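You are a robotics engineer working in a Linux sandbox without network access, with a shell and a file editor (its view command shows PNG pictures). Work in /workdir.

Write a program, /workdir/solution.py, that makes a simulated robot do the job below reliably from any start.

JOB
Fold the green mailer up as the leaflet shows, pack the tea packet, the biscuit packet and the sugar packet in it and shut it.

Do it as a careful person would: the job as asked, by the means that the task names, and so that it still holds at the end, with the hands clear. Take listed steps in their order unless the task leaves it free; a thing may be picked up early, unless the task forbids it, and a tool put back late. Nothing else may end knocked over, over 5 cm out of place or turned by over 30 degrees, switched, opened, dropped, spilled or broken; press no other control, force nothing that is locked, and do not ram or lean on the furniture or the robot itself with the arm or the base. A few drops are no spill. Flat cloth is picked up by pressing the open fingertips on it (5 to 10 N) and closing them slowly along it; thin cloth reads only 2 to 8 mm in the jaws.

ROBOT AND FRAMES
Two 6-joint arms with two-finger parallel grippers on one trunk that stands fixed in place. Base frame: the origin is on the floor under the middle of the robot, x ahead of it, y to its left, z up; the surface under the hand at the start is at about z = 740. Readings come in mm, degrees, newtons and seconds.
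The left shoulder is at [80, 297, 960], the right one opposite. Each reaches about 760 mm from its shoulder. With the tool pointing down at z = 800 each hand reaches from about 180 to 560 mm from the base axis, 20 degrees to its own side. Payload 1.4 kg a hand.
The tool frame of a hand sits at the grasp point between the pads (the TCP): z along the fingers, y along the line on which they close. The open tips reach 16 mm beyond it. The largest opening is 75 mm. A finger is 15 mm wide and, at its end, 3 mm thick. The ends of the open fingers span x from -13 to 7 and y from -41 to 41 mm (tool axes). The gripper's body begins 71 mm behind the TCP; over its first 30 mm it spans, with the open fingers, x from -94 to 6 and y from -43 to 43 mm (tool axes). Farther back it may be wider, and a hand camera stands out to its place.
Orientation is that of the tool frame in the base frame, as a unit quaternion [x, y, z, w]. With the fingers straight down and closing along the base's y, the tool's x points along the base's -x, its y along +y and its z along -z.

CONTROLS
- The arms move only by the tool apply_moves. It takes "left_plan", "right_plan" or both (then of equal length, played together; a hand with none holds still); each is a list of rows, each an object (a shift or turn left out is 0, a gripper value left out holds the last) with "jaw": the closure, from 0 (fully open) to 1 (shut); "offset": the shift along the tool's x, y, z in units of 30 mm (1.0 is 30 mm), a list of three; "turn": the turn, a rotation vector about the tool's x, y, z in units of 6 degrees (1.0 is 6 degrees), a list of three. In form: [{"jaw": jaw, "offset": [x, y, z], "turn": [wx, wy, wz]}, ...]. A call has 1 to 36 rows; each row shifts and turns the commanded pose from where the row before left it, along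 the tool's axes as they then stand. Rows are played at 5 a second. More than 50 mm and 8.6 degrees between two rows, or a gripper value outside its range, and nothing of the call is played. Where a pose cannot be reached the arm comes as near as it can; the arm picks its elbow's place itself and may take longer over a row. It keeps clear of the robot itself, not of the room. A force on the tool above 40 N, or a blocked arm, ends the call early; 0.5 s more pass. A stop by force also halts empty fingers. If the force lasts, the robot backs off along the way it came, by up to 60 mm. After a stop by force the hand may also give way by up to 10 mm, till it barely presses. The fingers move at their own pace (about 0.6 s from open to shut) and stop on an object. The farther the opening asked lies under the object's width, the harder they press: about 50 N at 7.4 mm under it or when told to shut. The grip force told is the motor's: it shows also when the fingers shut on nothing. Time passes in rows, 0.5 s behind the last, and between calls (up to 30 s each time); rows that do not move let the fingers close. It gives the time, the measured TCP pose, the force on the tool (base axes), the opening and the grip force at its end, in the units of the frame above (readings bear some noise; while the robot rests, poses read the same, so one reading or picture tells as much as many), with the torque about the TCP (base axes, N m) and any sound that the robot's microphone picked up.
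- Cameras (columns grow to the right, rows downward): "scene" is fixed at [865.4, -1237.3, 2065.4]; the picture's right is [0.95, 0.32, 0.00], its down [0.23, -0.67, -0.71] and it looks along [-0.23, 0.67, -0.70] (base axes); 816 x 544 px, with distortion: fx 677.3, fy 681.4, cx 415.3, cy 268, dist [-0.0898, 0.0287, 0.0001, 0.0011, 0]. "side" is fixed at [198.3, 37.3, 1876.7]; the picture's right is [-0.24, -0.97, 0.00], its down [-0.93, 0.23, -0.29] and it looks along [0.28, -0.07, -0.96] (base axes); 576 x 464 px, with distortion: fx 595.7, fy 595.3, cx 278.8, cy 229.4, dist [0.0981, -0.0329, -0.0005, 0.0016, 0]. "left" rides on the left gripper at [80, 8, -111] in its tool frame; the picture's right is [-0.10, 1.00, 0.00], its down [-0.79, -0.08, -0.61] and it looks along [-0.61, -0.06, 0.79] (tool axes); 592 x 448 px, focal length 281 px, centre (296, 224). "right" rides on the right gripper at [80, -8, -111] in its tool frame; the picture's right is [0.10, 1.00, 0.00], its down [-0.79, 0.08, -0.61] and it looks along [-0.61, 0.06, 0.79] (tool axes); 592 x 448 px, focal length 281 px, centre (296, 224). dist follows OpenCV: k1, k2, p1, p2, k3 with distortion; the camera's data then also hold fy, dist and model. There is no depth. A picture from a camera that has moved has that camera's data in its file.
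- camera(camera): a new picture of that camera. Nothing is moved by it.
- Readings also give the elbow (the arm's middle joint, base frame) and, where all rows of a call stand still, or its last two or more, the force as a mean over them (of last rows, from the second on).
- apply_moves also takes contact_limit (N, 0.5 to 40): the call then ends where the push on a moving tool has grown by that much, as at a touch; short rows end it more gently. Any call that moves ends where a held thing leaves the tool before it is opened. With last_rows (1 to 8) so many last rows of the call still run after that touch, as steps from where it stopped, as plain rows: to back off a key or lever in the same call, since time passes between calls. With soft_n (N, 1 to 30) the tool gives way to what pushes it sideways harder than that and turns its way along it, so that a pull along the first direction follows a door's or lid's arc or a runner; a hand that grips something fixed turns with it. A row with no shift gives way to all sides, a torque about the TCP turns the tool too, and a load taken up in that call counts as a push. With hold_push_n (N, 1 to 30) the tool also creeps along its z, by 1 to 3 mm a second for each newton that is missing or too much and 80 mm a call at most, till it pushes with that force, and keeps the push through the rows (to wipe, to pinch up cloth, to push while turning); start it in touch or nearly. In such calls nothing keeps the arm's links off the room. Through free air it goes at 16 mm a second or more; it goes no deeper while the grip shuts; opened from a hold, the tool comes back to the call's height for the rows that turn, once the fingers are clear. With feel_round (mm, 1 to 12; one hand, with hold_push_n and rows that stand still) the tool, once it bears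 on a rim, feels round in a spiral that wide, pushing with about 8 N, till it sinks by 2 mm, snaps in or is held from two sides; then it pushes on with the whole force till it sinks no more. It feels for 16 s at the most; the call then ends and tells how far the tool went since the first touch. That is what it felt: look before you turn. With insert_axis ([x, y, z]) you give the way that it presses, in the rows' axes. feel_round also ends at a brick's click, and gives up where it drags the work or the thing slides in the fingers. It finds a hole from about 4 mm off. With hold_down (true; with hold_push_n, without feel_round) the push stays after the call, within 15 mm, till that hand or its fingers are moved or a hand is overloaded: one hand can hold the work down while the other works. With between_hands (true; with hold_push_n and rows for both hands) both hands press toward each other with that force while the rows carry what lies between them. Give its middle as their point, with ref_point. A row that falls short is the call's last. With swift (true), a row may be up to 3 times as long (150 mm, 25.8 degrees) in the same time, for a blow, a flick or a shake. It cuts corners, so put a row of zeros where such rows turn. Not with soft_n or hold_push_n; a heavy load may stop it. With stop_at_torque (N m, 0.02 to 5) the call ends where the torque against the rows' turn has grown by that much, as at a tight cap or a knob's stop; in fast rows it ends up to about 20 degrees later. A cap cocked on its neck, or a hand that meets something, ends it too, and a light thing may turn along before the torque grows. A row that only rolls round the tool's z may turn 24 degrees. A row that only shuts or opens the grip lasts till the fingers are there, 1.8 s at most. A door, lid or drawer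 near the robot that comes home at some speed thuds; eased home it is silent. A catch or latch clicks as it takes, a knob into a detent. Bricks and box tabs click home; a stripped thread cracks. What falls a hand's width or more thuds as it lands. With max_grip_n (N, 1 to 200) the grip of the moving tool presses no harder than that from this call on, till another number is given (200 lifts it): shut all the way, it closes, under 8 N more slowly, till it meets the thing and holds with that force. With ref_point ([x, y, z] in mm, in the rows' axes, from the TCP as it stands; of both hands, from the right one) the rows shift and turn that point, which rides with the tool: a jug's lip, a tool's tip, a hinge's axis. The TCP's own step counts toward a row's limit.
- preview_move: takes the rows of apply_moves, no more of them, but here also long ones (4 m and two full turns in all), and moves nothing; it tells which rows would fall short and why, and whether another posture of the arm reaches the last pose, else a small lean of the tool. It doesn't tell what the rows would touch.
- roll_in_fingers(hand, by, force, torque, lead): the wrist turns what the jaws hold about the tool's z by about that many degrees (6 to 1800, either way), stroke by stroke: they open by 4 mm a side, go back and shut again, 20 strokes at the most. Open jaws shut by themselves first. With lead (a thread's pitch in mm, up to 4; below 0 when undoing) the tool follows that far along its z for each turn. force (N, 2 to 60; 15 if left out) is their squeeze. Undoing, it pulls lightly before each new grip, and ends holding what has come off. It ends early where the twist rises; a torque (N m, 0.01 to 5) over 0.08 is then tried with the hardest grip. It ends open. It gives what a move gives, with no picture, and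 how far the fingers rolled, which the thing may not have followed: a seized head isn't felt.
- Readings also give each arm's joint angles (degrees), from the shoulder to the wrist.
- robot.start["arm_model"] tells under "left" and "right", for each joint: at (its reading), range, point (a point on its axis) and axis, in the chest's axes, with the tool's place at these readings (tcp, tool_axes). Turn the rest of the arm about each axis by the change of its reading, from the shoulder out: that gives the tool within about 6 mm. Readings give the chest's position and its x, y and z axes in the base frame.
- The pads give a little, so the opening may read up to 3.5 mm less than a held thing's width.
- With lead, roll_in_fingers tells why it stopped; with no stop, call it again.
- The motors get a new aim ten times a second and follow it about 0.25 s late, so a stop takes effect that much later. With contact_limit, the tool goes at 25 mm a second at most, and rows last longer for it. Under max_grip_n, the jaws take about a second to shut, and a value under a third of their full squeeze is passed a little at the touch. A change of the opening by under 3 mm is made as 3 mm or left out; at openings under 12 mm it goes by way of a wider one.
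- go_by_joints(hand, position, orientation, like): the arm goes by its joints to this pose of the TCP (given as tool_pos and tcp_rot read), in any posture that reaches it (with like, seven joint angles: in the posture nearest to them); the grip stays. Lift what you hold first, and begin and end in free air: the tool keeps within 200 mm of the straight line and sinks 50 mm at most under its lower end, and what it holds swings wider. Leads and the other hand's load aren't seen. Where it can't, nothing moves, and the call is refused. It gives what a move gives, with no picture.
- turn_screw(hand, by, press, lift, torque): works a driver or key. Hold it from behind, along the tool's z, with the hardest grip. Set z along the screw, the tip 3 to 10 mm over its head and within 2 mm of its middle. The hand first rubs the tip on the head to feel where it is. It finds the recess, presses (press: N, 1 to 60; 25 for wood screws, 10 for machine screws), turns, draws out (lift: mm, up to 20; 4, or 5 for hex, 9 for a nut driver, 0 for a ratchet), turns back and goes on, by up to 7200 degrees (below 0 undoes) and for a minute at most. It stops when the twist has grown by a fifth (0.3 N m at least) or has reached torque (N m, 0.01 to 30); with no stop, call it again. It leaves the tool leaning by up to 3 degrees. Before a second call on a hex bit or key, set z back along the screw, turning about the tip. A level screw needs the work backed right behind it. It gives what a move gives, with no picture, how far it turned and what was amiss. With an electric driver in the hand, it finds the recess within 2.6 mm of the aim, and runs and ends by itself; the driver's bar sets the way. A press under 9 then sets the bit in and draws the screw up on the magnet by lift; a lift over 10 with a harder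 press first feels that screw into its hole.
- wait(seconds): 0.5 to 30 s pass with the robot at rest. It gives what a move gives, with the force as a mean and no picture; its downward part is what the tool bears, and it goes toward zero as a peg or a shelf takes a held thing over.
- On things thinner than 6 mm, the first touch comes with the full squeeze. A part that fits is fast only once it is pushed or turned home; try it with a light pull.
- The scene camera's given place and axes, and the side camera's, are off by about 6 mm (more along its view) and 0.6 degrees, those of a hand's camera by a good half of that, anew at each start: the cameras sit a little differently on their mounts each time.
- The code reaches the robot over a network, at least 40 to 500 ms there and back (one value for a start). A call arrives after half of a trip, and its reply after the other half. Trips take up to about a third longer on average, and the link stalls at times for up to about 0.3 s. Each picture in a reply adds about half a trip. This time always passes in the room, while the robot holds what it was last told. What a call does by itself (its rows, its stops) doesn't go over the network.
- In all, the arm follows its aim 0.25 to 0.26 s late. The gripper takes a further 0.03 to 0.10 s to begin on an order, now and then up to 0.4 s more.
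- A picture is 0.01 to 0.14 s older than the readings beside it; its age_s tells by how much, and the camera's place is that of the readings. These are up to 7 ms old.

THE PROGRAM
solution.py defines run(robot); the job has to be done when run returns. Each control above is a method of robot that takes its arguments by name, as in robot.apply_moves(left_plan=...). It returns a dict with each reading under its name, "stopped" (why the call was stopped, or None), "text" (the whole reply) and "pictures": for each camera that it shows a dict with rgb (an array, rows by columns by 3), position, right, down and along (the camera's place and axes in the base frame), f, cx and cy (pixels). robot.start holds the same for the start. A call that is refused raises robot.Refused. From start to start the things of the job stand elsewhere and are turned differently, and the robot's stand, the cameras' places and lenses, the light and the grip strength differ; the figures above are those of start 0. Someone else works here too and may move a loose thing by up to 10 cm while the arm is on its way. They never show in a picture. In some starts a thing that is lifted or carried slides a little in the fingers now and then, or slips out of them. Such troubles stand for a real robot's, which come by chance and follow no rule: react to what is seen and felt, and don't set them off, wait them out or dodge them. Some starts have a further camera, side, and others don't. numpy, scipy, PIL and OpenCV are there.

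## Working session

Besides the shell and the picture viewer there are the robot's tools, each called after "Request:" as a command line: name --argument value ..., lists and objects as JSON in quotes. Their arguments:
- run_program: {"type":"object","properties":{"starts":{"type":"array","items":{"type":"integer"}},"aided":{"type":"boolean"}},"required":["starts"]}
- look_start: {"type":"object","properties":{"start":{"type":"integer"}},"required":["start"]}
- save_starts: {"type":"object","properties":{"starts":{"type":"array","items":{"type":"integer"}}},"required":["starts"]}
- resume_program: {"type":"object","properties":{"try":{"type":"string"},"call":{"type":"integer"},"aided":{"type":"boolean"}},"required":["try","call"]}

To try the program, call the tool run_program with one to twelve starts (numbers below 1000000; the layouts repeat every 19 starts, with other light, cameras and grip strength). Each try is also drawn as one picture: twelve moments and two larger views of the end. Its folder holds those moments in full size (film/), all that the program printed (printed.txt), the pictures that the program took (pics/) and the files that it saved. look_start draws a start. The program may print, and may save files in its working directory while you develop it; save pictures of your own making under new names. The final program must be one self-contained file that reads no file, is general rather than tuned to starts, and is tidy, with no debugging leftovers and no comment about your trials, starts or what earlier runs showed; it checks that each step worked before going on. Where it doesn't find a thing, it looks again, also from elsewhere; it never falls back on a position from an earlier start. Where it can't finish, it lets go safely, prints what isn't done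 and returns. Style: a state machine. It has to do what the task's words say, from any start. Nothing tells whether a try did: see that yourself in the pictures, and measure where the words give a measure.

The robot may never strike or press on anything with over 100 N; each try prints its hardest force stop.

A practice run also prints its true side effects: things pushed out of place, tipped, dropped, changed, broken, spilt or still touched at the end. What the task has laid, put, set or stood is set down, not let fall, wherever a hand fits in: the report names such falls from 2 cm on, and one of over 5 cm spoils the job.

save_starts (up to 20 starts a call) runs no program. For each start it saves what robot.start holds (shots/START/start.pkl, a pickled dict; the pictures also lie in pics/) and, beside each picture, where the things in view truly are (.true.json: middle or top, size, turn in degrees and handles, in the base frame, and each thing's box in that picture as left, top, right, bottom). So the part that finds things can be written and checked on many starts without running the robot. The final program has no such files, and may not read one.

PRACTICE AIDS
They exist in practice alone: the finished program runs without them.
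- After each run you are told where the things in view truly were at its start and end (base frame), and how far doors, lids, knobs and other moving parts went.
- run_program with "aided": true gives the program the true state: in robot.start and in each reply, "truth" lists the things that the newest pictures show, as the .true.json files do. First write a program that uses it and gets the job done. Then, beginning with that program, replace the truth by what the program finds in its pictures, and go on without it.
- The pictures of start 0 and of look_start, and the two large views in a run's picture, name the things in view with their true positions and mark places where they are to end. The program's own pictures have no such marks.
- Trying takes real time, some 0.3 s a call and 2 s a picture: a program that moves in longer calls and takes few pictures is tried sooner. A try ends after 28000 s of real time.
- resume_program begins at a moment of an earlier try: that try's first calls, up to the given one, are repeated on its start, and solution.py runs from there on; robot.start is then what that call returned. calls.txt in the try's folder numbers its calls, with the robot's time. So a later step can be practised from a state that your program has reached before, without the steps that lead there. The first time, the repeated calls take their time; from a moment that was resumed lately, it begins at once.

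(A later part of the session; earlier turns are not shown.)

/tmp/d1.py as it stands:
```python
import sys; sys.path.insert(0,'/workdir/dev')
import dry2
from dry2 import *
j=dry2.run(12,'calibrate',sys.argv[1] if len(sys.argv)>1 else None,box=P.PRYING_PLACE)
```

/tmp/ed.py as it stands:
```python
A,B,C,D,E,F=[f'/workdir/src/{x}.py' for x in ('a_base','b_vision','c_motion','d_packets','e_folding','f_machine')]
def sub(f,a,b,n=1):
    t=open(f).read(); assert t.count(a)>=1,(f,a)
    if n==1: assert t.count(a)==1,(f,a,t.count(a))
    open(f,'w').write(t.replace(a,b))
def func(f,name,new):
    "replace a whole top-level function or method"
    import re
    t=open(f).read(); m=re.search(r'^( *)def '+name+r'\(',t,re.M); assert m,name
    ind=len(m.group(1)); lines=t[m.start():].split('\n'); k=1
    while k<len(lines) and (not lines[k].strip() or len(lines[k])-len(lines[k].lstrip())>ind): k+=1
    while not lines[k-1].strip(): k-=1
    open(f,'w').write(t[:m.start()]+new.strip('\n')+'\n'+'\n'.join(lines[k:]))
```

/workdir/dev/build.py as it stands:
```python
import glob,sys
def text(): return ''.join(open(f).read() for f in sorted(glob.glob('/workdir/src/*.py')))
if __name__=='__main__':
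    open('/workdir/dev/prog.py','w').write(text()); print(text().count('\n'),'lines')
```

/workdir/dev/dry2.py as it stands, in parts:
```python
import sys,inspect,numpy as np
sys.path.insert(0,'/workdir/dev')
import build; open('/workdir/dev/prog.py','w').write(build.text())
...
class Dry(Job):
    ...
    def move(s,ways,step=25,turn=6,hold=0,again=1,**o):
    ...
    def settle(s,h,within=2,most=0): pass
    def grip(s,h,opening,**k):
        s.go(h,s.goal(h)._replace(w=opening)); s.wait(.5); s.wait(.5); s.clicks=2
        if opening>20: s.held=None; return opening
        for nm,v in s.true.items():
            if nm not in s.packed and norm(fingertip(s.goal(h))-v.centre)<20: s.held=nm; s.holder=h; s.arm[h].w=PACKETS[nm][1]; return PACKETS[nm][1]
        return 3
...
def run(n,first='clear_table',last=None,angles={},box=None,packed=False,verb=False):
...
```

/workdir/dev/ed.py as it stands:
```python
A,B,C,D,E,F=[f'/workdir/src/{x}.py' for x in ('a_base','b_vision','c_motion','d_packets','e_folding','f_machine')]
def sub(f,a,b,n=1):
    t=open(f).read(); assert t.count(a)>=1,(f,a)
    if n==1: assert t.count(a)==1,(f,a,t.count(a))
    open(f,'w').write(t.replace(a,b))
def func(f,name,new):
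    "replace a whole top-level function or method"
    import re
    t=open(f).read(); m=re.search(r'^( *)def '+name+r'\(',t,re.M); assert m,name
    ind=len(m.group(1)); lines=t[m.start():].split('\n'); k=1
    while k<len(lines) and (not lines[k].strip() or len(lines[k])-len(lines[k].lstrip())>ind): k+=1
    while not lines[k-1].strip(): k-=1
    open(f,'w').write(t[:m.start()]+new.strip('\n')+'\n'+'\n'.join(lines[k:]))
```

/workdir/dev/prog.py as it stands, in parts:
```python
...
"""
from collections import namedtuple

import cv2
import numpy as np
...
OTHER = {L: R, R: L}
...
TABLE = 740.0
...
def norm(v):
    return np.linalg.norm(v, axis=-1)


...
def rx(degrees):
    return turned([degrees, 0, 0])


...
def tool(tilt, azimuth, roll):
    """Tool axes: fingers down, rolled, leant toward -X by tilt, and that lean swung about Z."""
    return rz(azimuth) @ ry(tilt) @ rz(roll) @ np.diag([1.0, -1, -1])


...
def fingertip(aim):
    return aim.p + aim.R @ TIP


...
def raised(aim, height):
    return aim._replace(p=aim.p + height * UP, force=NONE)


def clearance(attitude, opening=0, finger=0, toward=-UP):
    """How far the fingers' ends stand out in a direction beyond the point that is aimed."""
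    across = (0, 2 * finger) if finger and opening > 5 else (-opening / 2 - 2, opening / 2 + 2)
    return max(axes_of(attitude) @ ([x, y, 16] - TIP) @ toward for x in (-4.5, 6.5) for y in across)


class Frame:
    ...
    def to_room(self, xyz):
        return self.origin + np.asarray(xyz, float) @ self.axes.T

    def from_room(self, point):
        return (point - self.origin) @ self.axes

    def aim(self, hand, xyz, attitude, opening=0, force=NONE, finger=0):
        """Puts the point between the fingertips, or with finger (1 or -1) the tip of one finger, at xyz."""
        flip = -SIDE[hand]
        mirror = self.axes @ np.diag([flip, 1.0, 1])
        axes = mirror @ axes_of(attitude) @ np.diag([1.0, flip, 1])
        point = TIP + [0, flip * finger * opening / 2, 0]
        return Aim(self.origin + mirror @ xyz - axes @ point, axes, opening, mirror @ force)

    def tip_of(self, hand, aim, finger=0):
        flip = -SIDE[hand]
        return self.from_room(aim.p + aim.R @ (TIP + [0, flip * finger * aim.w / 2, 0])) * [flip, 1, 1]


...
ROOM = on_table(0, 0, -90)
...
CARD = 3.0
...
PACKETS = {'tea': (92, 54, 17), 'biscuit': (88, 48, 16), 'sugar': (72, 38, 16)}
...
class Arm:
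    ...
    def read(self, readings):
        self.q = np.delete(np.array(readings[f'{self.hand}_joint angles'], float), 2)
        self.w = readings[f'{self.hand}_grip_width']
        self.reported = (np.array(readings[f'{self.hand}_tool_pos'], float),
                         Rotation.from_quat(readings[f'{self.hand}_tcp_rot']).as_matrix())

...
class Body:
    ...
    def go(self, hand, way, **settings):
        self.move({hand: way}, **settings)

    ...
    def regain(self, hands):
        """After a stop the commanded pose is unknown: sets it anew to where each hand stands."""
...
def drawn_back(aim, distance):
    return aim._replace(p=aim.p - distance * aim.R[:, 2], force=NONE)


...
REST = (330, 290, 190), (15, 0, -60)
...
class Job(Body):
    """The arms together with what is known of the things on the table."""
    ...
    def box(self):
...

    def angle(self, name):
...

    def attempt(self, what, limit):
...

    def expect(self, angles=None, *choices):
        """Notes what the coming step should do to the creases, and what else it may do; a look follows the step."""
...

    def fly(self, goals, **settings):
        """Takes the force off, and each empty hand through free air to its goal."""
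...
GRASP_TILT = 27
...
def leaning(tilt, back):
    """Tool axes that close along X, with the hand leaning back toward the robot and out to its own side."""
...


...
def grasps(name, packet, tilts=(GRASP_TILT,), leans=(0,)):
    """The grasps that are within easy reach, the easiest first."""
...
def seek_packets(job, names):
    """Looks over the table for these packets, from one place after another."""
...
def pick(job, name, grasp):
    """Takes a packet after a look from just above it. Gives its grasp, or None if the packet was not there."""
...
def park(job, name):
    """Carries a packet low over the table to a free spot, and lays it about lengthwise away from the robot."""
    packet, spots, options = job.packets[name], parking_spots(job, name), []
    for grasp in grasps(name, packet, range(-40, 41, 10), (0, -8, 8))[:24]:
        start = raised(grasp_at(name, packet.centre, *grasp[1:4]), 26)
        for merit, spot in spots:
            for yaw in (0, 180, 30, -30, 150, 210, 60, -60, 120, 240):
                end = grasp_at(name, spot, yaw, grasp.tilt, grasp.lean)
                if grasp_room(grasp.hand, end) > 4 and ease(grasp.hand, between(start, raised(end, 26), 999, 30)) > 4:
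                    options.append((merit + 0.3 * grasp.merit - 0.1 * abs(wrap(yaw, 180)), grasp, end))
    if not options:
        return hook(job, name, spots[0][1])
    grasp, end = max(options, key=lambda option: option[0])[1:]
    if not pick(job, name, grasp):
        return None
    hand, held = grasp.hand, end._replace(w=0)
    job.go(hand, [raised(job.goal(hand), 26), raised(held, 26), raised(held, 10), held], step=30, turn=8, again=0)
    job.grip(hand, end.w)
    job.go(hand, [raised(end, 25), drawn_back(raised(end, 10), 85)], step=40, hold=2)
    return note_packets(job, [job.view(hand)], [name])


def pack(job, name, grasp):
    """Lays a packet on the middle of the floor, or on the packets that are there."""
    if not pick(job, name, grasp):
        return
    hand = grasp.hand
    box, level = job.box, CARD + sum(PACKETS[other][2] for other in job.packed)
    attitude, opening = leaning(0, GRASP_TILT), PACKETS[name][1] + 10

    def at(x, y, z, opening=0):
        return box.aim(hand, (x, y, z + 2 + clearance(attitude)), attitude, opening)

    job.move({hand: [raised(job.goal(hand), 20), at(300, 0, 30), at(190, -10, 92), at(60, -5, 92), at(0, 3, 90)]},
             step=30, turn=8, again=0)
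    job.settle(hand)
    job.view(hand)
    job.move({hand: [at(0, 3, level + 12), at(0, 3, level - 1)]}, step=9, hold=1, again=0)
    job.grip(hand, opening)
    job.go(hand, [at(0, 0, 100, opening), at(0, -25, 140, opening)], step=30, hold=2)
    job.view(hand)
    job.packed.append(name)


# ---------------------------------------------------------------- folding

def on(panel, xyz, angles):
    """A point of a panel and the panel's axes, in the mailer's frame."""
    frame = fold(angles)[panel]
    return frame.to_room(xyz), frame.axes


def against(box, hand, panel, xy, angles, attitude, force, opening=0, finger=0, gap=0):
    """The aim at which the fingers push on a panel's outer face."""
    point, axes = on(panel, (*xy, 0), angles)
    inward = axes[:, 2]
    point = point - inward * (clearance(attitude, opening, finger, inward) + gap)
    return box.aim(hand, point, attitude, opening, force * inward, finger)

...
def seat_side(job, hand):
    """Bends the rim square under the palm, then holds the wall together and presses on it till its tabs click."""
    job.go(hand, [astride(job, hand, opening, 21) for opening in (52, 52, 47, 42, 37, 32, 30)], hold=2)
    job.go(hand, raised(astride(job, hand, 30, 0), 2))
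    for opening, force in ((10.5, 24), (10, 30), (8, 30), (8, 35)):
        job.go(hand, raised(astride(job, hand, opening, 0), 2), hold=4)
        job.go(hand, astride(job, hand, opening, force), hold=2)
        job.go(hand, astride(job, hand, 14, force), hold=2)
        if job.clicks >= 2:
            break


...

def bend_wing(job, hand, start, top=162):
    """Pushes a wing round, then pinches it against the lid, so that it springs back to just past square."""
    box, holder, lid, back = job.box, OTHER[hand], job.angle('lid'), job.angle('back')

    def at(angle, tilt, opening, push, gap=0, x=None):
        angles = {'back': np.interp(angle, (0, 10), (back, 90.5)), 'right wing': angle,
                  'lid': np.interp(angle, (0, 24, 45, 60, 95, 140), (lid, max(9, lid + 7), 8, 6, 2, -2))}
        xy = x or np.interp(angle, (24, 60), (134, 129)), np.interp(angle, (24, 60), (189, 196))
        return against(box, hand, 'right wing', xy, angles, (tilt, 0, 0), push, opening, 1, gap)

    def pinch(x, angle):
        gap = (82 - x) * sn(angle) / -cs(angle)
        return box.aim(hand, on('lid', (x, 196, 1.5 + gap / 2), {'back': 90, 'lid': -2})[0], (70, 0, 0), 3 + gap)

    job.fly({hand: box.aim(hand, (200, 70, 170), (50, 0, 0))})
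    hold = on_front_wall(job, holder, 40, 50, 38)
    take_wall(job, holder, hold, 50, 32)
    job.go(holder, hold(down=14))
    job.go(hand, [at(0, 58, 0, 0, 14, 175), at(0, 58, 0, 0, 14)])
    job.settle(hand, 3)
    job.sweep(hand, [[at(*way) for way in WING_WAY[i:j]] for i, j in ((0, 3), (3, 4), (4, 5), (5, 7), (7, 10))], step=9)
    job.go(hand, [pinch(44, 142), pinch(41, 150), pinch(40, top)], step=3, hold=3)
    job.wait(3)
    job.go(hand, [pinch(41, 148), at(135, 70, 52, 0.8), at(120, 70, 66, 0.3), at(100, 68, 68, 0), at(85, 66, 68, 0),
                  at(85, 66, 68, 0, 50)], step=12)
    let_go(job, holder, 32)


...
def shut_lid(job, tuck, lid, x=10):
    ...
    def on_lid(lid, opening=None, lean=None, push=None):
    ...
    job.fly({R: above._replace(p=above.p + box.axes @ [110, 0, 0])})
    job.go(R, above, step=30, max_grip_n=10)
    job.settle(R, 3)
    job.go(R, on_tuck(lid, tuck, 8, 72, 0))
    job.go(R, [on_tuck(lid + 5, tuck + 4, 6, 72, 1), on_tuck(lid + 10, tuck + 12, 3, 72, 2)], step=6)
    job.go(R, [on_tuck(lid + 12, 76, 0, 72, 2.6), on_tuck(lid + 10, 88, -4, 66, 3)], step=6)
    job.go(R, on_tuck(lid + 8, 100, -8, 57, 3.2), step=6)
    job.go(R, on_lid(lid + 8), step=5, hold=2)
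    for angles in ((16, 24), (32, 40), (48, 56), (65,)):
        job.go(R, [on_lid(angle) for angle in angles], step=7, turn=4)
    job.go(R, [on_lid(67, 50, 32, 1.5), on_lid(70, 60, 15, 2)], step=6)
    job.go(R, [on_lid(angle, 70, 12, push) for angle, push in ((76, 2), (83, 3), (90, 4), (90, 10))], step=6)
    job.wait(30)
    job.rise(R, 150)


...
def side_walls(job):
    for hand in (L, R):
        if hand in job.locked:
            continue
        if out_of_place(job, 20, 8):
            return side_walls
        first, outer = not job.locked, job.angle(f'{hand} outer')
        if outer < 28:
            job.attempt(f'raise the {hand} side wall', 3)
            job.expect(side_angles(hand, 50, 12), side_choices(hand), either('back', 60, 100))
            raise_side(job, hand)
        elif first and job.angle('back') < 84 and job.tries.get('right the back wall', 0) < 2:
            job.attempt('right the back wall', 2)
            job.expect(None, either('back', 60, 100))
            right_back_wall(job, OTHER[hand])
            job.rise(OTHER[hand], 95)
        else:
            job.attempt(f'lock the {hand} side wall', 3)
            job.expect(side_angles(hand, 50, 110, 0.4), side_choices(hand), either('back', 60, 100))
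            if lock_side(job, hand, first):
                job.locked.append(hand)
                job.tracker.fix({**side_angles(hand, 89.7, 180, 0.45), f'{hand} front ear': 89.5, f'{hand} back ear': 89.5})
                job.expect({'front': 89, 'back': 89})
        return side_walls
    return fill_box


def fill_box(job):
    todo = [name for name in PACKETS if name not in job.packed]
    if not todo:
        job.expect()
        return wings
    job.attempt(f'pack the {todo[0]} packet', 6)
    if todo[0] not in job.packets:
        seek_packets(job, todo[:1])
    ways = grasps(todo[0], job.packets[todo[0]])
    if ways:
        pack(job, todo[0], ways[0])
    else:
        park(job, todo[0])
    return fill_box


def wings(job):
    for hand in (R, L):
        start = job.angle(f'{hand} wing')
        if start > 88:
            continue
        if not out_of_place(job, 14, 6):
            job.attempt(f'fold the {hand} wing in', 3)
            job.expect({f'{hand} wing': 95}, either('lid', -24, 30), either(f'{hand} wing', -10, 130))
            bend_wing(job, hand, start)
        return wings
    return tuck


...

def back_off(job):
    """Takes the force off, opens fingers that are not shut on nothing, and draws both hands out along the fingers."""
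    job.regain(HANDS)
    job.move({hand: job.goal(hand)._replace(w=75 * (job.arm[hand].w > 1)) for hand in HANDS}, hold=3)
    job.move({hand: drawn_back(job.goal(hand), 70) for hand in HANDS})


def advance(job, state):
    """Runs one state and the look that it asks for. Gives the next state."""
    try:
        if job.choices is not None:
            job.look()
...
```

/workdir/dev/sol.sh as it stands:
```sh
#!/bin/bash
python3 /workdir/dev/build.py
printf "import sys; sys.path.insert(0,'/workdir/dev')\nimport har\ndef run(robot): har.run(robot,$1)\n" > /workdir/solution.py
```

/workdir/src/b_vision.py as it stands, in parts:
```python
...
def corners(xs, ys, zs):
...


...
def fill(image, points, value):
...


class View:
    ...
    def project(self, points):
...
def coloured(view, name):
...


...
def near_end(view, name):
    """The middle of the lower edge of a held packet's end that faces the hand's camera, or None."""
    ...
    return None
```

```bash
cd /workdir; cat > /tmp/e4.py <<'E'
import sys; sys.path.insert(0,'/workdir/dev')
from ed import *
sub(A,'from collections import namedtuple\n','from collections import namedtuple\nfrom contextlib import suppress\n')
sub(D,'step=30, turn=8, again=0)\n    job.grip(hand, end.w)','step=30, turn=8)\n    job.grip(hand, end.w)')
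func(D,'pack','''def pack(job, name, grasp):
    """Lays a packet on the middle of the floor, or on the packets that are there."""
    if not pick(job, name, grasp):
        return
    hand, box, (length, width, _) = grasp.hand, job.box, PACKETS[name]
    attitude, level = leaning(0, GRASP_TILT), CARD + sum(PACKETS[other][2] for other in job.packed)

    def at(x, y, z, opening=0):
        return box.aim(hand, (x, y, z + 2 + clearance(attitude)), attitude, opening)

    if box.tip_of(hand, job.goal(hand))[0] > 300:
        way = [raised(job.goal(hand), 20), at(300, 0, 30), at(190, -10, 92)]
    else:
        way = [raised(job.goal(hand), 92)]
    job.go(hand, way + [at(60, -5, 92), at(0, 0, 90)], step=30, turn=8)
    if job.arm[hand].w < width - 12:
        return
    job.settle(hand)
    end = near_end(job.view(hand), name)
    y = 3 if end is None else np.clip(3 - box.from_room(end)[1] - length / 2, -22, 22)
    job.go(hand, at(0, y, 88), step=9)
    job.go(hand, [at(0, y, level + 12), at(0, y, level - 1)], step=9, hold=1)
    job.grip(hand, width + 10)
    job.go(hand, at(0, 0, 100, width + 10), step=30)


def lies_inside(job, name):
    """Whether a look down into the mailer shows this packet."""
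    hand = min(HANDS, key=lambda hand: norm(job.goal(hand).p - job.box.origin))
    above = job.box.aim(hand, (-40, -5, 125), rx(18) @ tool(0, 0, 0), 75)
    job.fly({hand: above, OTHER[hand]: ROOM.aim(OTHER[hand], *REST)}, hold=2)
    view = job.view(hand)
    mouth = np.zeros_like(view.free)
    fill(mouth, view.project(job.box.to_room(corners((-80, 80), (-50, 50), (75,)))), 1)
    return (coloured(view, name) * mouth).sum() > 250
''')
func(F,'fill_box','''def fill_box(job):
    for name in PACKETS:
        if name not in job.packed and name not in job.packets and lies_inside(job, name):
            job.packed.append(name)
        if name in job.packed:
            continue
        job.attempt(f'pack the {name} packet', 6)
        if name not in job.packets:
            seek_packets(job, [name])
        ways = grasps(name, job.packets[name])
        if ways:
            pack(job, name, ways[0])
        else:
            park(job, name)
        return fill_box
    job.expect()
    return wings
''')
sub(E,'''        if job.clicks >= 2:
            break''','''        if job.clicks >= 2 and force >= 30:
            break''')
sub(E,'def bend_wing(job, hand, start, top=162):','def bend_wing(job, hand, top=162):')
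sub(F,'''        start = job.angle(f'{hand} wing')
        if start > 88:
            continue''','''        if job.angle(f'{hand} wing') > 88:
            continue''')
sub(F,'bend_wing(job, hand, start)','bend_wing(job, hand)')
sub(E,'''    for angles in ((16, 24), (32, 40), (48, 56), (65,)):
        job.go(R, [on_lid(angle) for angle in angles], step=7, turn=4)''','''    for angles in ((16, 24), (32, 40), (48, 56), (65,)):
        job.go(R, [on_lid(max(angle, lid + 8)) for angle in angles], step=7, turn=4)''')
func(F,'back_off','''def back_off(job):
    """Takes the force off, sets a held packet down, opens the fingers and draws both hands out along them."""
    job.regain(HANDS)
    for hand in HANDS:
        goal = job.goal(hand)
        if goal.w == 0 and job.arm[hand].w > 30:
            with suppress(Halt):
                job.go(hand, raised(goal, TABLE + 5 - fingertip(goal)[2]), step=8, again=0, contact_limit=10)
    job.move({hand: job.goal(hand)._replace(w=75 * (job.arm[hand].w > 1)) for hand in HANDS}, hold=3)
    job.move({hand: drawn_back(job.goal(hand), 70) for hand in HANDS})
''')
func(F,'run','''def run(robot):
    job, state = Job(robot), survey
    try:
        while state:
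            state = advance(job, state)
    except (GiveUp, Halt, robot.Refused) as reason:
        with suppress(Halt, robot.Refused):
            back_off(job)
        undone = ['folding the mailer up'] * (len(job.locked) < len(HANDS))
        undone += [f'packing the {name} packet' for name in PACKETS if name not in job.packed]
        print(f'Stopped: {reason}. Not done: {", ".join(undone + ["shutting the mailer"])}.')
''')
E
python3 /tmp/e4.py; dev/sol.sh "cheat=False"; cat dev/dry2.py | head -70; timeout 500 python3 /tmp/d1.py 2>&1 | tail -20
```

```text
1952 lines
import sys,inspect,numpy as np
sys.path.insert(0,'/workdir/dev')
import build; open('/workdir/dev/prog.py','w').write(build.text())
import prog as P, geo, common
from prog import *
np.set_printoptions(precision=0,suppress=True,linewidth=200)
class Refused(Exception): pass
class Fake:
    Refused=Refused
    def __init__(s,start): s.start=start
def card(Pts,N,box,angles,lim):
    out={}
    for n,f in fold(angles,box).items():
        Lc=f.from_room(Pts); dz=np.abs(Lc[:,2]-CARD/2)-CARD/2; m=dz<lim
        if not m.any(): continue
        dp=geo.polydist(PANELS[n].outline,Lc[m,:2]); d=np.where((dp<0)|(dz[m]<0),np.maximum(dp,dz[m]),np.hypot(dp,dz[m])); k=d.argmin()
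        if d[k]<lim: out[n]=(round(float(d[k])),str(N[m][k]))
    return out
def boxdist(Pts,c,yaw,size):
    q=np.abs((Pts-c)@rz(yaw))-np.array(size)/2
def reach(h,a):
    q=inverse(h,a.p,a.R)[0]; return 516.3*(1-cs((q[2]-FOREARM_BEND)/2))
def lag(h,a):
    q=inverse(h,a.p,a.R)[0]; c=forward(h,q); t=moments(c,fingertip(c),a.force); w=arm_weight(c)
    cm=q+GIVE*t+np.sign(t)*(STICK+RUB*np.abs(w-t))
    return 46+4.4*norm(a.force)-norm(forward(h,cm).p-c.p),min((cm-LOWEST).min(),(HIGHEST-cm).min())
def commanded(h,a):
    q=inverse(h,a.p,a.R)[0]; c=forward(h,q); return forward(h,q+GIVE*moments(c,fingertip(c),a.force))[:2]
class Dry(Job):
    CARDS=True; VERB=False
    def __init__(s,n):
        super().__init__(Fake(common.load(n))); t=common.truth(n); s.t=t
        m=t['green mailer']; s.tracker.box=on_table(*m['centre'][:2],m['yaw'])
        s.true={k:Packet(np.array(t[k+' packet']['centre'],float),t[k+' packet']['yaw'],0) for k in PACKETS if k+' packet' in t}
        s.things={k:v for k,v in t.items() if 'mailer' not in k and 'packet' not in k and 'size' in v and 'centre' in v}
        s.before=dict(s.tracker.angles); s.boxbefore=s.box; s.aims=[]; s.rows=0; s.calls=0; s.pics=0; s.waited=0; s.held=None
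    def where(s):
        return ' < '.join(f'{f.function}:{f.lineno}' for f in inspect.stack()[2:6] if f.filename.endswith('prog.py') and f.function not in('go','advance','move'))
    def move(s,ways,step=25,turn=6,hold=0,again=1,**o):
        paths={}
        for h,way in ways.items():
            aims=[s.arm[h].goal]+([way] if isinstance(way,Aim) else way)
            paths[h]=[a for x,y in zip(aims,aims[1:]) for a in between(x,y,step,turn)]
        n=max(map(len,paths.values())); s.rows+=n+2+hold; s.calls+=1; warn={}; ingrip='grip' in inspect.stack()[2].function
        def note(k,v,x=''):
            if k not in warn or v<warn[k][0]: warn[k]=(v,x)
        cb,ca={},{}
        for k in range(n):
            now={h:(paths[h][min(k,len(paths[h])-1)] if h in paths else s.arm[h].goal) for h in HANDS}
            W={}
            for h in HANDS:
                a=now[h]; W[h]=geo.world(h,(a.p,a.R),a.w)
                if h not in paths: continue
                q,m=inverse(h,a.p,a.R)
                if m<5: note('ik '+h,round(m),f'{k}/{n} {q}')
                s.aims.append((h,a,s.box,s.where()))
                rc=reach(h,a)
                if rc<25: note('reach '+h,round(rc),f'{k}/{n}')
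                if a.force.any():
                    lg,mq=lag(h,a)
                    if lg<6: note('lag '+h,round(lg),f'{k}/{n}')
                    if mq<5: note('cmd '+h,round(mq),f'{k}/{n}')
                Pts,N=W[h]; d=np.maximum(Pts[:,0]-153,Pts[:,2]-870)
                if d.min()<10: note('board '+h,round(d.min()),f'{k}/{n} {N[d.argmin()]}')
                z=Pts[:,2]-TABLE; z[np.char.startswith(N,'f')&(N!='fore')]+=12
                if z.min()<8: note('table '+h,round(z.min()),f'{k}/{n} {N[z.argmin()]}')
                for nm,v in s.things.items():
                    d=boxdist(Pts,np.array(v['centre']),v['yaw'],v['size'])
                    if d.min()<20: note(nm+' '+h,round(d.min()),f'{k}/{n} {N[d.argmin()]}')
Traceback (most recent call last):
  File "/tmp/d1.py", line 4, in <module>
    j=dry2.run(12,'calibrate',sys.argv[1] if len(sys.argv)>1 else None,box=P.PRYING_PLACE)
  File "/workdir/dev/dry2.py", line 128, in run
    st=st(j)
  File "/workdir/dev/prog.py", line 1876, in fill_box
    pack(job, name, ways[0])
    ~~~~^^^^^^^^^^^^^^^^^^^^
  File "/workdir/dev/prog.py", line 1208, in pack
    end = near_end(job.view(hand), name)
  File "/workdir/dev/prog.py", line 686, in near_end
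    for border, _ in wrapper_outlines(view, name):
                     ~~~~~~~~~~~~~~~~^^^^^^^^^^^^
  File "/workdir/dev/prog.py", line 653, in wrapper_outlines
    mask, unhidden = coloured(view, name), cv2.erode(view.free, np.ones((7, 7), np.uint8))
                     ~~~~~~~~^^^^^^^^^^^^
  File "/workdir/dev/prog.py", line 638, in coloured
    hue, saturation, value = cv2.split(cv2.cvtColor(view.rgb / 255, cv2.COLOR_RGB2HSV))
                                                    ^^^^^^^^
AttributeError: 'NoneType' object has no attribute 'rgb'
```

```bash
cd /workdir; sed -n 70,140p dev/dry2.py
```

```text
                    if d.min()<20: note(nm+' '+h,round(d.min()),f'{k}/{n} {N[d.argmin()]}')
                for nm,v in s.true.items():
                    if nm==s.held or nm in s.packed or ingrip: continue
                    d=boxdist(Pts,v.centre,v.yaw,PACKETS[nm])
                    if d.min()<6: note(nm+' '+h,round(d.min()),f'{k}/{n} {N[d.argmin()]}')
                if s.CARDS and step>=30 and not a.force.any() and k>0:
                    for store,ang,bx in ((cb,s.tracker.angles,s.box),):
                        for nm,v in card(Pts,N,bx,ang,7).items():
                            if (h,nm) not in store or v[0]<store[h,nm][0]: store[h,nm]=(*v,f'{k}/{n}')
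            if any(a.force.any() for a in now.values()):
                C={h:geo.world(h,commanded(h,now[h]),now[h].w) for h in HANDS}
                d,i=geo.cKDTree(C[L][0]).query(C[R][0],distance_upper_bound=45); j=d.argmin()
                if np.isfinite(d[j]):
                    a,b=C[L][1][i[j]],C[R][1][j]; fing=(a[0]=='f' and a!='fore') or (b[0]=='f' and b!='fore')
                    if d[j]<(8 if fing else 40): note('CMDhands',round(d[j]),f'{k}/{n} {a} {b}')
                for h in paths:
                    Pts,N=C[h]; d=np.maximum(Pts[:,0]-153,Pts[:,2]-870)
                    if d.min()<10: note('CMDboard '+h,round(d.min()),f'{k}/{n} {N[d.argmin()]}')
            d,i=geo.cKDTree(W[L][0]).query(W[R][0],distance_upper_bound=45); j=d.argmin()
            if np.isfinite(d[j]):
                a,b=W[L][1][i[j]],W[R][1][j]; fing=(a[0]=='f' and a!='fore') or (b[0]=='f' and b!='fore')
                if d[j]<(12 if fing else 40): note('hands',round(d[j]),f'{k}/{n} {a} {b}')
        f=lambda c:' '.join(f'{h[0]}:{nm}={v[0]},{v[1]},{v[2]}' for (h,nm),v in c.items())
        if warn or cb or (s.VERB and (cb or ca)): print('  ',s.where(),'|',' '.join(f'{k}={v[0]}({v[1]})' for k,v in warn.items()),('| '+f(cb)) if cb else '')
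        for h,p in paths.items():
            a=s.arm[h]
            if s.held and h==s.holder:
                t=s.true[s.held]; Rm=p[-1].R@a.goal.R.T; s.true[s.held]=Packet(p[-1].p+Rm@(t.centre-a.goal.p),t.yaw+np.degrees(np.arctan2(Rm[1,0],Rm[0,0])),0)
            a.goal=a.sent=p[-1]; a.q=a.plan(a.goal)[0]; a.w=a.goal.w if not(s.held and h==s.holder) else PACKETS[s.held][1]
    def wait(s,t): s.waited+=t; s.calls+=1
    def settle(s,h,within=2,most=0): pass
    def grip(s,h,opening,**k):
        s.go(h,s.goal(h)._replace(w=opening)); s.wait(.5); s.wait(.5); s.clicks=2
        if opening>20: s.held=None; return opening
        for nm,v in s.true.items():
            if nm not in s.packed and norm(fingertip(s.goal(h))-v.centre)<20: s.held=nm; s.holder=h; s.arm[h].w=PACKETS[nm][1]; return PACKETS[nm][1]
        return 3
    def view(s,c): s.pics+=1; return None
    def calibrate(s,v): return True
    def look(s,*a,**k):
        s.tracker.angles.update(s.expected); s.before=dict(s.tracker.angles); s.boxbefore=s.box; s.views_from(LOOKS[0]); s.choices=None; s.before=dict(s.tracker.angles); s.boxbefore=s.box
def note(job,views,names):
    for n in names: job.packets[n]=job.true[n]
P.note_packets=note
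_hook=P.hook
def hook(job,name,spot):
    t=job.true[name]; job.held=None; job.packed.append(name); _hook(job,name,spot); job.packed.remove(name)
    d=spot-t.centre; job.true[name]=t._replace(centre=t.centre+d*min(1,100/norm(d))); print('   hooked',name,t.centre,'->',job.true[name].centre)
P.hook=hook
def run(n,first='clear_table',last=None,angles={},box=None,packed=False,verb=False):
    j=Dry(n); j.VERB=verb; j.tracker.angles.update(angles); j.before=dict(j.tracker.angles)
    if box: j.tracker.box=j.boxbefore=box; j.true={k:Packet(np.array(c,float),0,0) for k,c in zip(PACKETS,((400,450,748),(480,450,748),(420,-410,748)))}; j.views_from(LOOKS[0])
    else:
        for p in SURVEY: j.views_from(p)
    note(j,None,PACKETS); st=getattr(P,first)
    while st and st.__name__!=last:
        if j.choices is not None: j.look()
        print(st.__name__,j.box.origin[:2],round(j.box.yaw)) if j.CARDS else 0
        st=st(j)
    print('layout',n,'rows',j.rows,'calls',j.calls,'pics',j.pics,'wait',j.waited,'tries',j.tries,{k:(v.centre[:2],round(wrap(v.yaw,180))) for k,v in j.true.items()})
    return j
if __name__=='__main__': run(int(sys.argv[1]),last=(sys.argv[2:] or [None])[0])
```

```bash
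cd /workdir; python3 - <<'E'
t=open('dev/dry2.py').read()
t=t.replace("P.note_packets=note\n","P.note_packets=note\nP.near_end=lambda v,n: None\ndef _inside(job,name):\n    hand = min(HANDS, key=lambda hand: norm(job.goal(hand).p - job.box.origin))\n    job.fly({hand: job.box.aim(hand, (-40, -5, 125), rx(18) @ tool(0, 0, 0), 75), OTHER[hand]: ROOM.aim(OTHER[hand], *REST)}, hold=2)\n    return True\nP.lies_inside=_inside\n")
open('dev/dry2.py','w').write(t)
E
timeout 500 python3 /tmp/d1.py 2>&1 | cut -c1-210 | tail -42
```

```text
back_wall [415.  50.] -47
   bend_back_wall:1387 < back_wall:1783 | table left=2(1/2 body) 
   fly:1009 < views_from:1020 |  | r:floor=0,f-0,2/13 r:front=-1,body,2/13 r:right front ear=2,body,2/13
back_wall [415.  50.] -47
front_wall [415.  50.] -47
   sweep:890 < bend_front_wall:1408 < front_wall:1798 | hands=31(3/4 body body) 
   sweep:890 < bend_front_wall:1408 < front_wall:1798 | CMDhands=37(0/1 body body) hands=28(0/1 body body) 
   sweep:890 < bend_front_wall:1412 < front_wall:1798 | hands=35(0/8 body body) 
front_wall [415.  50.] -47
square_up [415.  50.] -47
square_up [410.  10.] -90
ears [410.  10.] -90
   fly:1009 < views_from:1020 |  | l:floor=0,f-0,3/21
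ears [410.  10.] -90
   fly:1009 < views_from:1020 |  | r:floor=0,f+0,3/21
ears [410.  10.] -90
side_walls [410.  10.] -90
side_walls [410.  10.] -90
   roll_side:1571 < lock_side:1598 < side_walls:1857 | hands=23(4/5 j5 j5) 
   let_go:1436 < lock_side:1600 < side_walls:1857 | CMDhands=27(1/3 j5 j5) hands=23(0/3 j5 j5) 
   let_go:1437 < lock_side:1600 | hands=23(0/1 j5 j5) 
   let_go:1439 < lock_side:1603 < side_walls:1857 |  | l:left front ear=7,f+0,1/3
side_walls [410.  10.] -90
side_walls [410.  10.] -90
   roll_side:1571 < lock_side:1598 < side_walls:1857 | hands=24(4/5 j5 j5) CMDhands=37(4/5 j5 j5) 
   seat_side:1585 < lock_side:1602 < side_walls:1857 | CMDhands=30(0/10 j5 j5) hands=24(0/10 j5 j5) 
   seat_side:1586 < lock_side:1602 < side_walls:1857 | hands=36(0/4 j5 j5) 
side_walls [410.  10.] -90
fill_box [410.  10.] -90
   pack:1213 < fill_box:1876 |  | l:lid=7,f+2,1/4
fill_box [410.  10.] -90
fill_box [410.  10.] -90
fill_box [410.  10.] -90
wings [410.  10.] -90
wings [410.  10.] -90
wings [410.  10.] -90
tuck [410.  10.] -90
   bend_tuck:1658 < tuck:1903 | ik right=4(24/25 [ 25.  29. 149. -84.  55. -87.]) 
tuck [410.  10.] -90
lid [410.  10.] -90
lid [410.  10.] -90
layout 12 rows 2632 calls 370 pics 56 wait 161.0 tries {'measure the arms against the blank': 1, 'lift a corner of the blank': 1, 'break the front crease': 1, 'break the back crease': 1, 'stand the back wall up
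```

Request:
run_program --starts '[2,6,7,10,11,14,15,17,18,23,32,35]' --aided true

```text
start 2: the program ran to its end; ended at 817 s after 386 calls; force stops 0; side effects: none; picture: runs/092_start2/film.png
truly, at the start (base frame, mm): green mailer middle [407.0, 51.0, 741.0], turned -68.0 degrees; tea packet middle [541.0, 334.0, 748.0], turned 177.0 degrees; green mailer inside top [411.0, 52.0, 743.0], turned -68.0 degrees; biscuit packet middle [328.0, 374.0, 748.0], turned 165.0 degrees; sugar packet middle [301.0, -214.0, 748.0], turned 55.0 degrees; green mailer front wall middle [319.0, 15.0, 741.0], turned to -0.0 degrees (shut 90.0, open 0.0); green mailer right front ear middle [363.0, -92.0, 741.0], turned to -0.0 degrees (shut 90.0, open 0.0); green mailer left inner wall middle [330.0, 245.0, 741.0], turned to 0.0 degrees (shut 90.0, open 0.0); green mailer left wall top middle [344.0, 209.0, 741.0], turned to 0.0 degrees (shut 90.0, open 0.0); green mailer left front ear middle [277.0, 124.0, 741.0], turned to -0.0 degrees (shut 90.0, open 0.0); green mailer left outer wall middle [359.0, 172.0, 741.0], turned to -0.0 degrees (shut 90.0, open 0.0); green mailer right outer wall middle [456.0, -70.0, 741.0], turned to -0.0 degrees (shut 90.0, open 0.0); green mailer left back ear middle [452.0, 194.0, 741.0], turned to 0.0 degrees (shut 90.0, open 0.0); green mailer right wall top middle [470.0, -107.0, 741.0], turned to 0.0 degrees (shut 90.0, open 0.0); green mailer right inner wall middle [485.0, -143.0, 741.0], turned to 0.0 degrees (shut 90.0, open 0.0); green mailer back wall middle [496.0, 86.0, 741.0], turned to -0.0 degrees (shut 90.0, open 0.0)
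truly, at the end (base frame, mm): green mailer middle [421.0, 1.0, 741.0], turned -90.0 degrees; tea packet middle [539.0, 453.0, 748.0], turned -180.0 degrees; green mailer inside top [425.0, 1.0, 743.0], turned -90.0 degrees; biscuit packet middle [360.0, 451.0, 748.0], turned -180.0 degrees; sugar packet middle [357.0, -409.0, 748.0], turned -1.0 degrees; green mailer left wall top middle [420.0, 91.0, 815.0], turned to 88.7 degrees (shut 90.0, open 0.0); green mailer right inner wall middle [422.0, -194.0, 777.0], turned to -1.3 degrees (shut 90.0, open 0.0); green mailer left lid wing middle [492.0, 110.0, 871.0], turned to 0.2 degrees (shut 90.0, open 0.0); green mailer right front ear middle [388.0, -97.0, 776.0], turned to 74.7 degrees (shut 90.0, open 0.0); green mailer left front ear middle [388.0, 90.0, 776.0], turned to 89.5 degrees (shut 90.0, open 0.0); green mailer right lid wing middle [498.0, -108.0, 870.0], turned to -8.2 degrees (shut 90.0, open 0.0); green mailer left outer wall middle [420.0, 94.0, 778.0], turned to 89.6 degrees (shut 90.0, open 0.0); green mailer left inner wall middle [420.0, 87.0, 779.0], turned to 90.8 degrees (shut 90.0, open 0.0); green mailer right wall top middle [422.0, -168.0, 747.0], turned to 47.8 degrees (shut 90.0, open 0.0); green mailer left back ear middle [453.0, 91.0, 777.0], turned to 89.5 degrees (shut 90.0, open 0.0); green mailer right outer wall middle [422.0, -129.0, 743.0], turned to 2.4 degrees (shut 90.0, open 0.0)
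truly, parts that move: green mailer front wall turns from 90 (shut) to 0 (open) degrees: -0 at the start, -0 to 147.4 on the way, 90.6 at the end; green mailer right front ear turns from 90 (shut) to 0 (open) degrees: -0 at the start, -30 to 148 on the way, 74.7 at the end; green mailer left inner wall turns from 90 (shut) to 0 (open) degrees: 0 at the start, 0 to 109.7 on the way, 90.8 at the end; green mailer left wall top turns from 90 (shut) to 0 (open) degrees: 0 at the start, 0 to 92.8 on the way, 88.7 at the end; green mailer left front ear turns from 90 (shut) to 0 (open) degrees: -0 at the start, -28.8 to 150.2 on the way, 89.5 at the end; green mailer left outer wall turns from 90 (shut) to 0 (open) degrees: -0 at the start, -0.3 to 90.4 on the way, 89.6 at the end; green mailer right outer wall turns from 90 (shut) to 0 (open) degrees: -0 at the start, -0.3 to 13.1 on the way, 2.4 at the end; green mailer left back ear turns from 90 (shut) to 0 (open) degrees: 0 at the start, -28.1 to 126.4 on the way, 89.5 at the end

start 6: the program ran to its end; ended at 1145 s after 577 calls; force stops 0; side effects: none; picture: runs/092_start6/film.png
truly, at the start (base frame, mm): green mailer middle [455.0, -142.0, 741.0], turned 53.0 degrees; tea packet middle [333.0, 301.0, 748.0], turned -109.0 degrees; green mailer inside top [451.0, -139.0, 743.0], turned 53.0 degrees; biscuit packet middle [560.0, 150.0, 748.0], turned 126.0 degrees; sugar packet middle [343.0, -433.0, 748.0], turned -71.0 degrees; green mailer left back ear middle [309.0, -179.0, 741.0], turned to 0.0 degrees (shut 90.0, open 0.0); green mailer left wall top middle [353.0, -278.0, 741.0], turned to 0.0 degrees (shut 90.0, open 0.0); green mailer left outer wall middle [377.0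, -246.0, 741.0], turned to -0.0 degrees (shut 90.0, open 0.0); green mailer left inner wall middle [330.0, -309.0, 741.0], turned to 0.0 degrees (shut 90.0, open 0.0); green mailer tuck flap middle [230.0, 25.0, 741.0], turned to -0.0 degrees (shut 90.0, open 0.0); green mailer left lid wing middle [237.0, -116.0, 741.0], turned to 0.0 degrees (shut 90.0, open 0.0); green mailer lid middle [303.0, -29.0, 741.0], turned to -0.0 degrees (shut 90.0, open 0.0); green mailer left front ear middle [460.0, -291.0, 741.0], turned to -0.0 degrees (shut 90.0, open 0.0); green mailer right lid wing middle [368.0, 59.0, 741.0], turned to 0.0 degrees (shut 90.0, open 0.0); green mailer back wall middle [378.0, -85.0, 741.0], turned to -0.0 degrees (shut 90.0, open 0.0); green mailer front wall middle [531.0, -199.0, 741.0], turned to 0.0 degrees (shut 90.0, open 0.0)
truly, at the end (base frame, mm): green mailer middle [429.0, 7.0, 741.0], turned -88.0 degrees; tea packet middle [428.0, 9.0, 751.0], turned 0.0 degrees; green mailer inside top [433.0, 7.0, 743.0], turned -88.0 degrees; biscuit packet middle [430.0, 10.0, 768.0], turned -179.0 degrees; sugar packet middle [432.0, 7.0, 784.0], turned 5.0 degrees; green mailer left wall top middle [425.0, 97.0, 815.0], turned to 88.4 degrees (shut 90.0, open 0.0); green mailer left lid wing middle [486.0, 119.0, 872.0], turned to 0.2 degrees (shut 90.0, open 0.0); green mailer right lid wing middle [480.0, -96.0, 873.0], turned to 33.6 degrees (shut 90.0, open 0.0); green mailer right wall top middle [433.0, -83.0, 815.0], turned to 90.3 degrees (shut 90.0, open 0.0); green mailer left front ear middle [393.0, 95.0, 777.0], turned to 89.5 degrees (shut 90.0, open 0.0); green mailer right front ear middle [400.0, -85.0, 777.0], turned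 to 89.5 degrees (shut 90.0, open 0.0); green mailer left outer wall middle [425.0, 100.0, 778.0], turned to 89.6 degrees (shut 90.0, open 0.0); green mailer left inner wall middle [425.0, 93.0, 779.0], turned to 91.1 degrees (shut 90.0, open 0.0); green mailer right outer wall middle [433.0, -87.0, 778.0], turned to 89.6 degrees (shut 90.0, open 0.0); green mailer right inner wall middle [433.0, -79.0, 779.0], turned to 89.2 degrees (shut 90.0, open 0.0); green mailer left back ear middle [457.0, 98.0, 776.0], turned to 89.5 degrees (shut 90.0, open 0.0)
truly, parts that move: green mailer left back ear turns from 90 (shut) to 0 (open) degrees: 0 at the start, -27 to 125.3 on the way, 89.5 at the end; green mailer left wall top turns from 90 (shut) to 0 (open) degrees: 0 at the start, -0.3 to 90 on the way, 88.4 at the end; green mailer left outer wall turns from 90 (shut) to 0 (open) degrees: -0 at the start, -0.6 to 90.4 on the way, 89.6 at the end; green mailer left inner wall turns from 90 (shut) to 0 (open) degrees: 0 at the start, -0.2 to 110.8 on the way, 91.1 at the end; green mailer tuck flap turns from 90 (shut) to 0 (open) degrees: -0 at the start, -0 to 0.2 on the way, 0.1 at the end; green mailer left lid wing turns from 90 (shut) to 0 (open) degrees: 0 at the start, 0 to 0.5 on the way, 0.2 at the end; green mailer lid turns from 90 (shut) to 0 (open) degrees: -0 at the start, -22.6 to 0.4 on the way, -1.4 at the end; green mailer left front ear turns from 90 (shut) to 0 (open) degrees: -0 at the start, -13 to 146.7 on the way, 89.5 at the end

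start 7: the program ran to its end; ended at 893 s after 431 calls; force stops 0; side effects: none; picture: runs/092_start7/film.png
truly, at the start (base frame, mm): green mailer middle [310.0, 3.0, 741.0], turned -91.0 degrees; tea packet middle [439.0, 266.0, 748.0], turned 176.0 degrees; green mailer inside top [314.0, 3.0, 743.0], turned -91.0 degrees; biscuit packet middle [388.0, 381.0, 748.0], turned 93.0 degrees; sugar packet middle [417.0, -380.0, 748.0], turned 7.0 degrees; green mailer right outer wall middle [308.0, -127.0, 741.0], turned to -0.0 degrees (shut 90.0, open 0.0); green mailer right back ear middle [403.0, -115.0, 741.0], turned to 0.0 degrees (shut 90.0, open 0.0); green mailer right wall top middle [308.0, -167.0, 741.0], turned to 0.0 degrees (shut 90.0, open 0.0); green mailer back wall middle [406.0, 1.0, 741.0], turned to -0.0 degrees (shut 90.0, open 0.0); green mailer left outer wall middle [313.0, 133.0, 741.0], turned to -0.0 degrees (shut 90.0, open 0.0); green mailer left wall top middle [313.0, 172.0, 741.0], turned to 0.0 degrees (shut 90.0, open 0.0); green mailer right front ear middle [214.0, -112.0, 741.0], turned to -0.0 degrees (shut 90.0, open 0.0); green mailer right inner wall middle [307.0, -206.0, 741.0], turned to 0.0 degrees (shut 90.0, open 0.0); green mailer left inner wall middle [314.0, 212.0, 741.0], turned to 0.0 degrees (shut 90.0, open 0.0); green mailer left front ear middle [218.0, 121.0, 741.0], turned to -0.0 degrees (shut 90.0, open 0.0); green mailer front wall middle [215.0, 4.0, 741.0], turned to -0.0 degrees (shut 90.0, open 0.0)
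truly, at the end (base frame, mm): green mailer middle [424.0, 1.0, 741.0], turned -89.0 degrees; tea packet middle [519.0, 451.0, 748.0], turned -179.0 degrees; green mailer inside top [428.0, 1.0, 743.0], turned -89.0 degrees; biscuit packet middle [365.0, 447.0, 748.0], turned 180.0 degrees; sugar packet middle [401.0, -414.0, 748.0], turned 0.0 degrees; green mailer left wall top middle [422.0, 91.0, 815.0], turned to 89.2 degrees (shut 90.0, open 0.0); green mailer right inner wall middle [428.0, -184.0, 780.0], turned to 2.3 degrees (shut 90.0, open 0.0); green mailer left lid wing middle [495.0, 111.0, 871.0], turned to 0.1 degrees (shut 90.0, open 0.0); green mailer right front ear middle [392.0, -99.0, 777.0], turned to 69.8 degrees (shut 90.0, open 0.0); green mailer left front ear middle [389.0, 90.0, 777.0], turned to 89.5 degrees (shut 90.0, open 0.0); green mailer right lid wing middle [501.0, -107.0, 870.0], turned to -4.4 degrees (shut 90.0, open 0.0); green mailer left outer wall middle [422.0, 94.0, 778.0], turned to 89.6 degrees (shut 90.0, open 0.0); green mailer left inner wall middle [422.0, 87.0, 779.0], turned to 90.2 degrees (shut 90.0, open 0.0); green mailer right wall top middle [427.0, -167.0, 745.0], turned to 61.9 degrees (shut 90.0, open 0.0); green mailer left back ear middle [456.0, 91.0, 777.0], turned to 89.5 degrees (shut 90.0, open 0.0); green mailer right back ear middle [461.0, -98.0, 777.0], turned to 68.3 degrees (shut 90.0, open 0.0)
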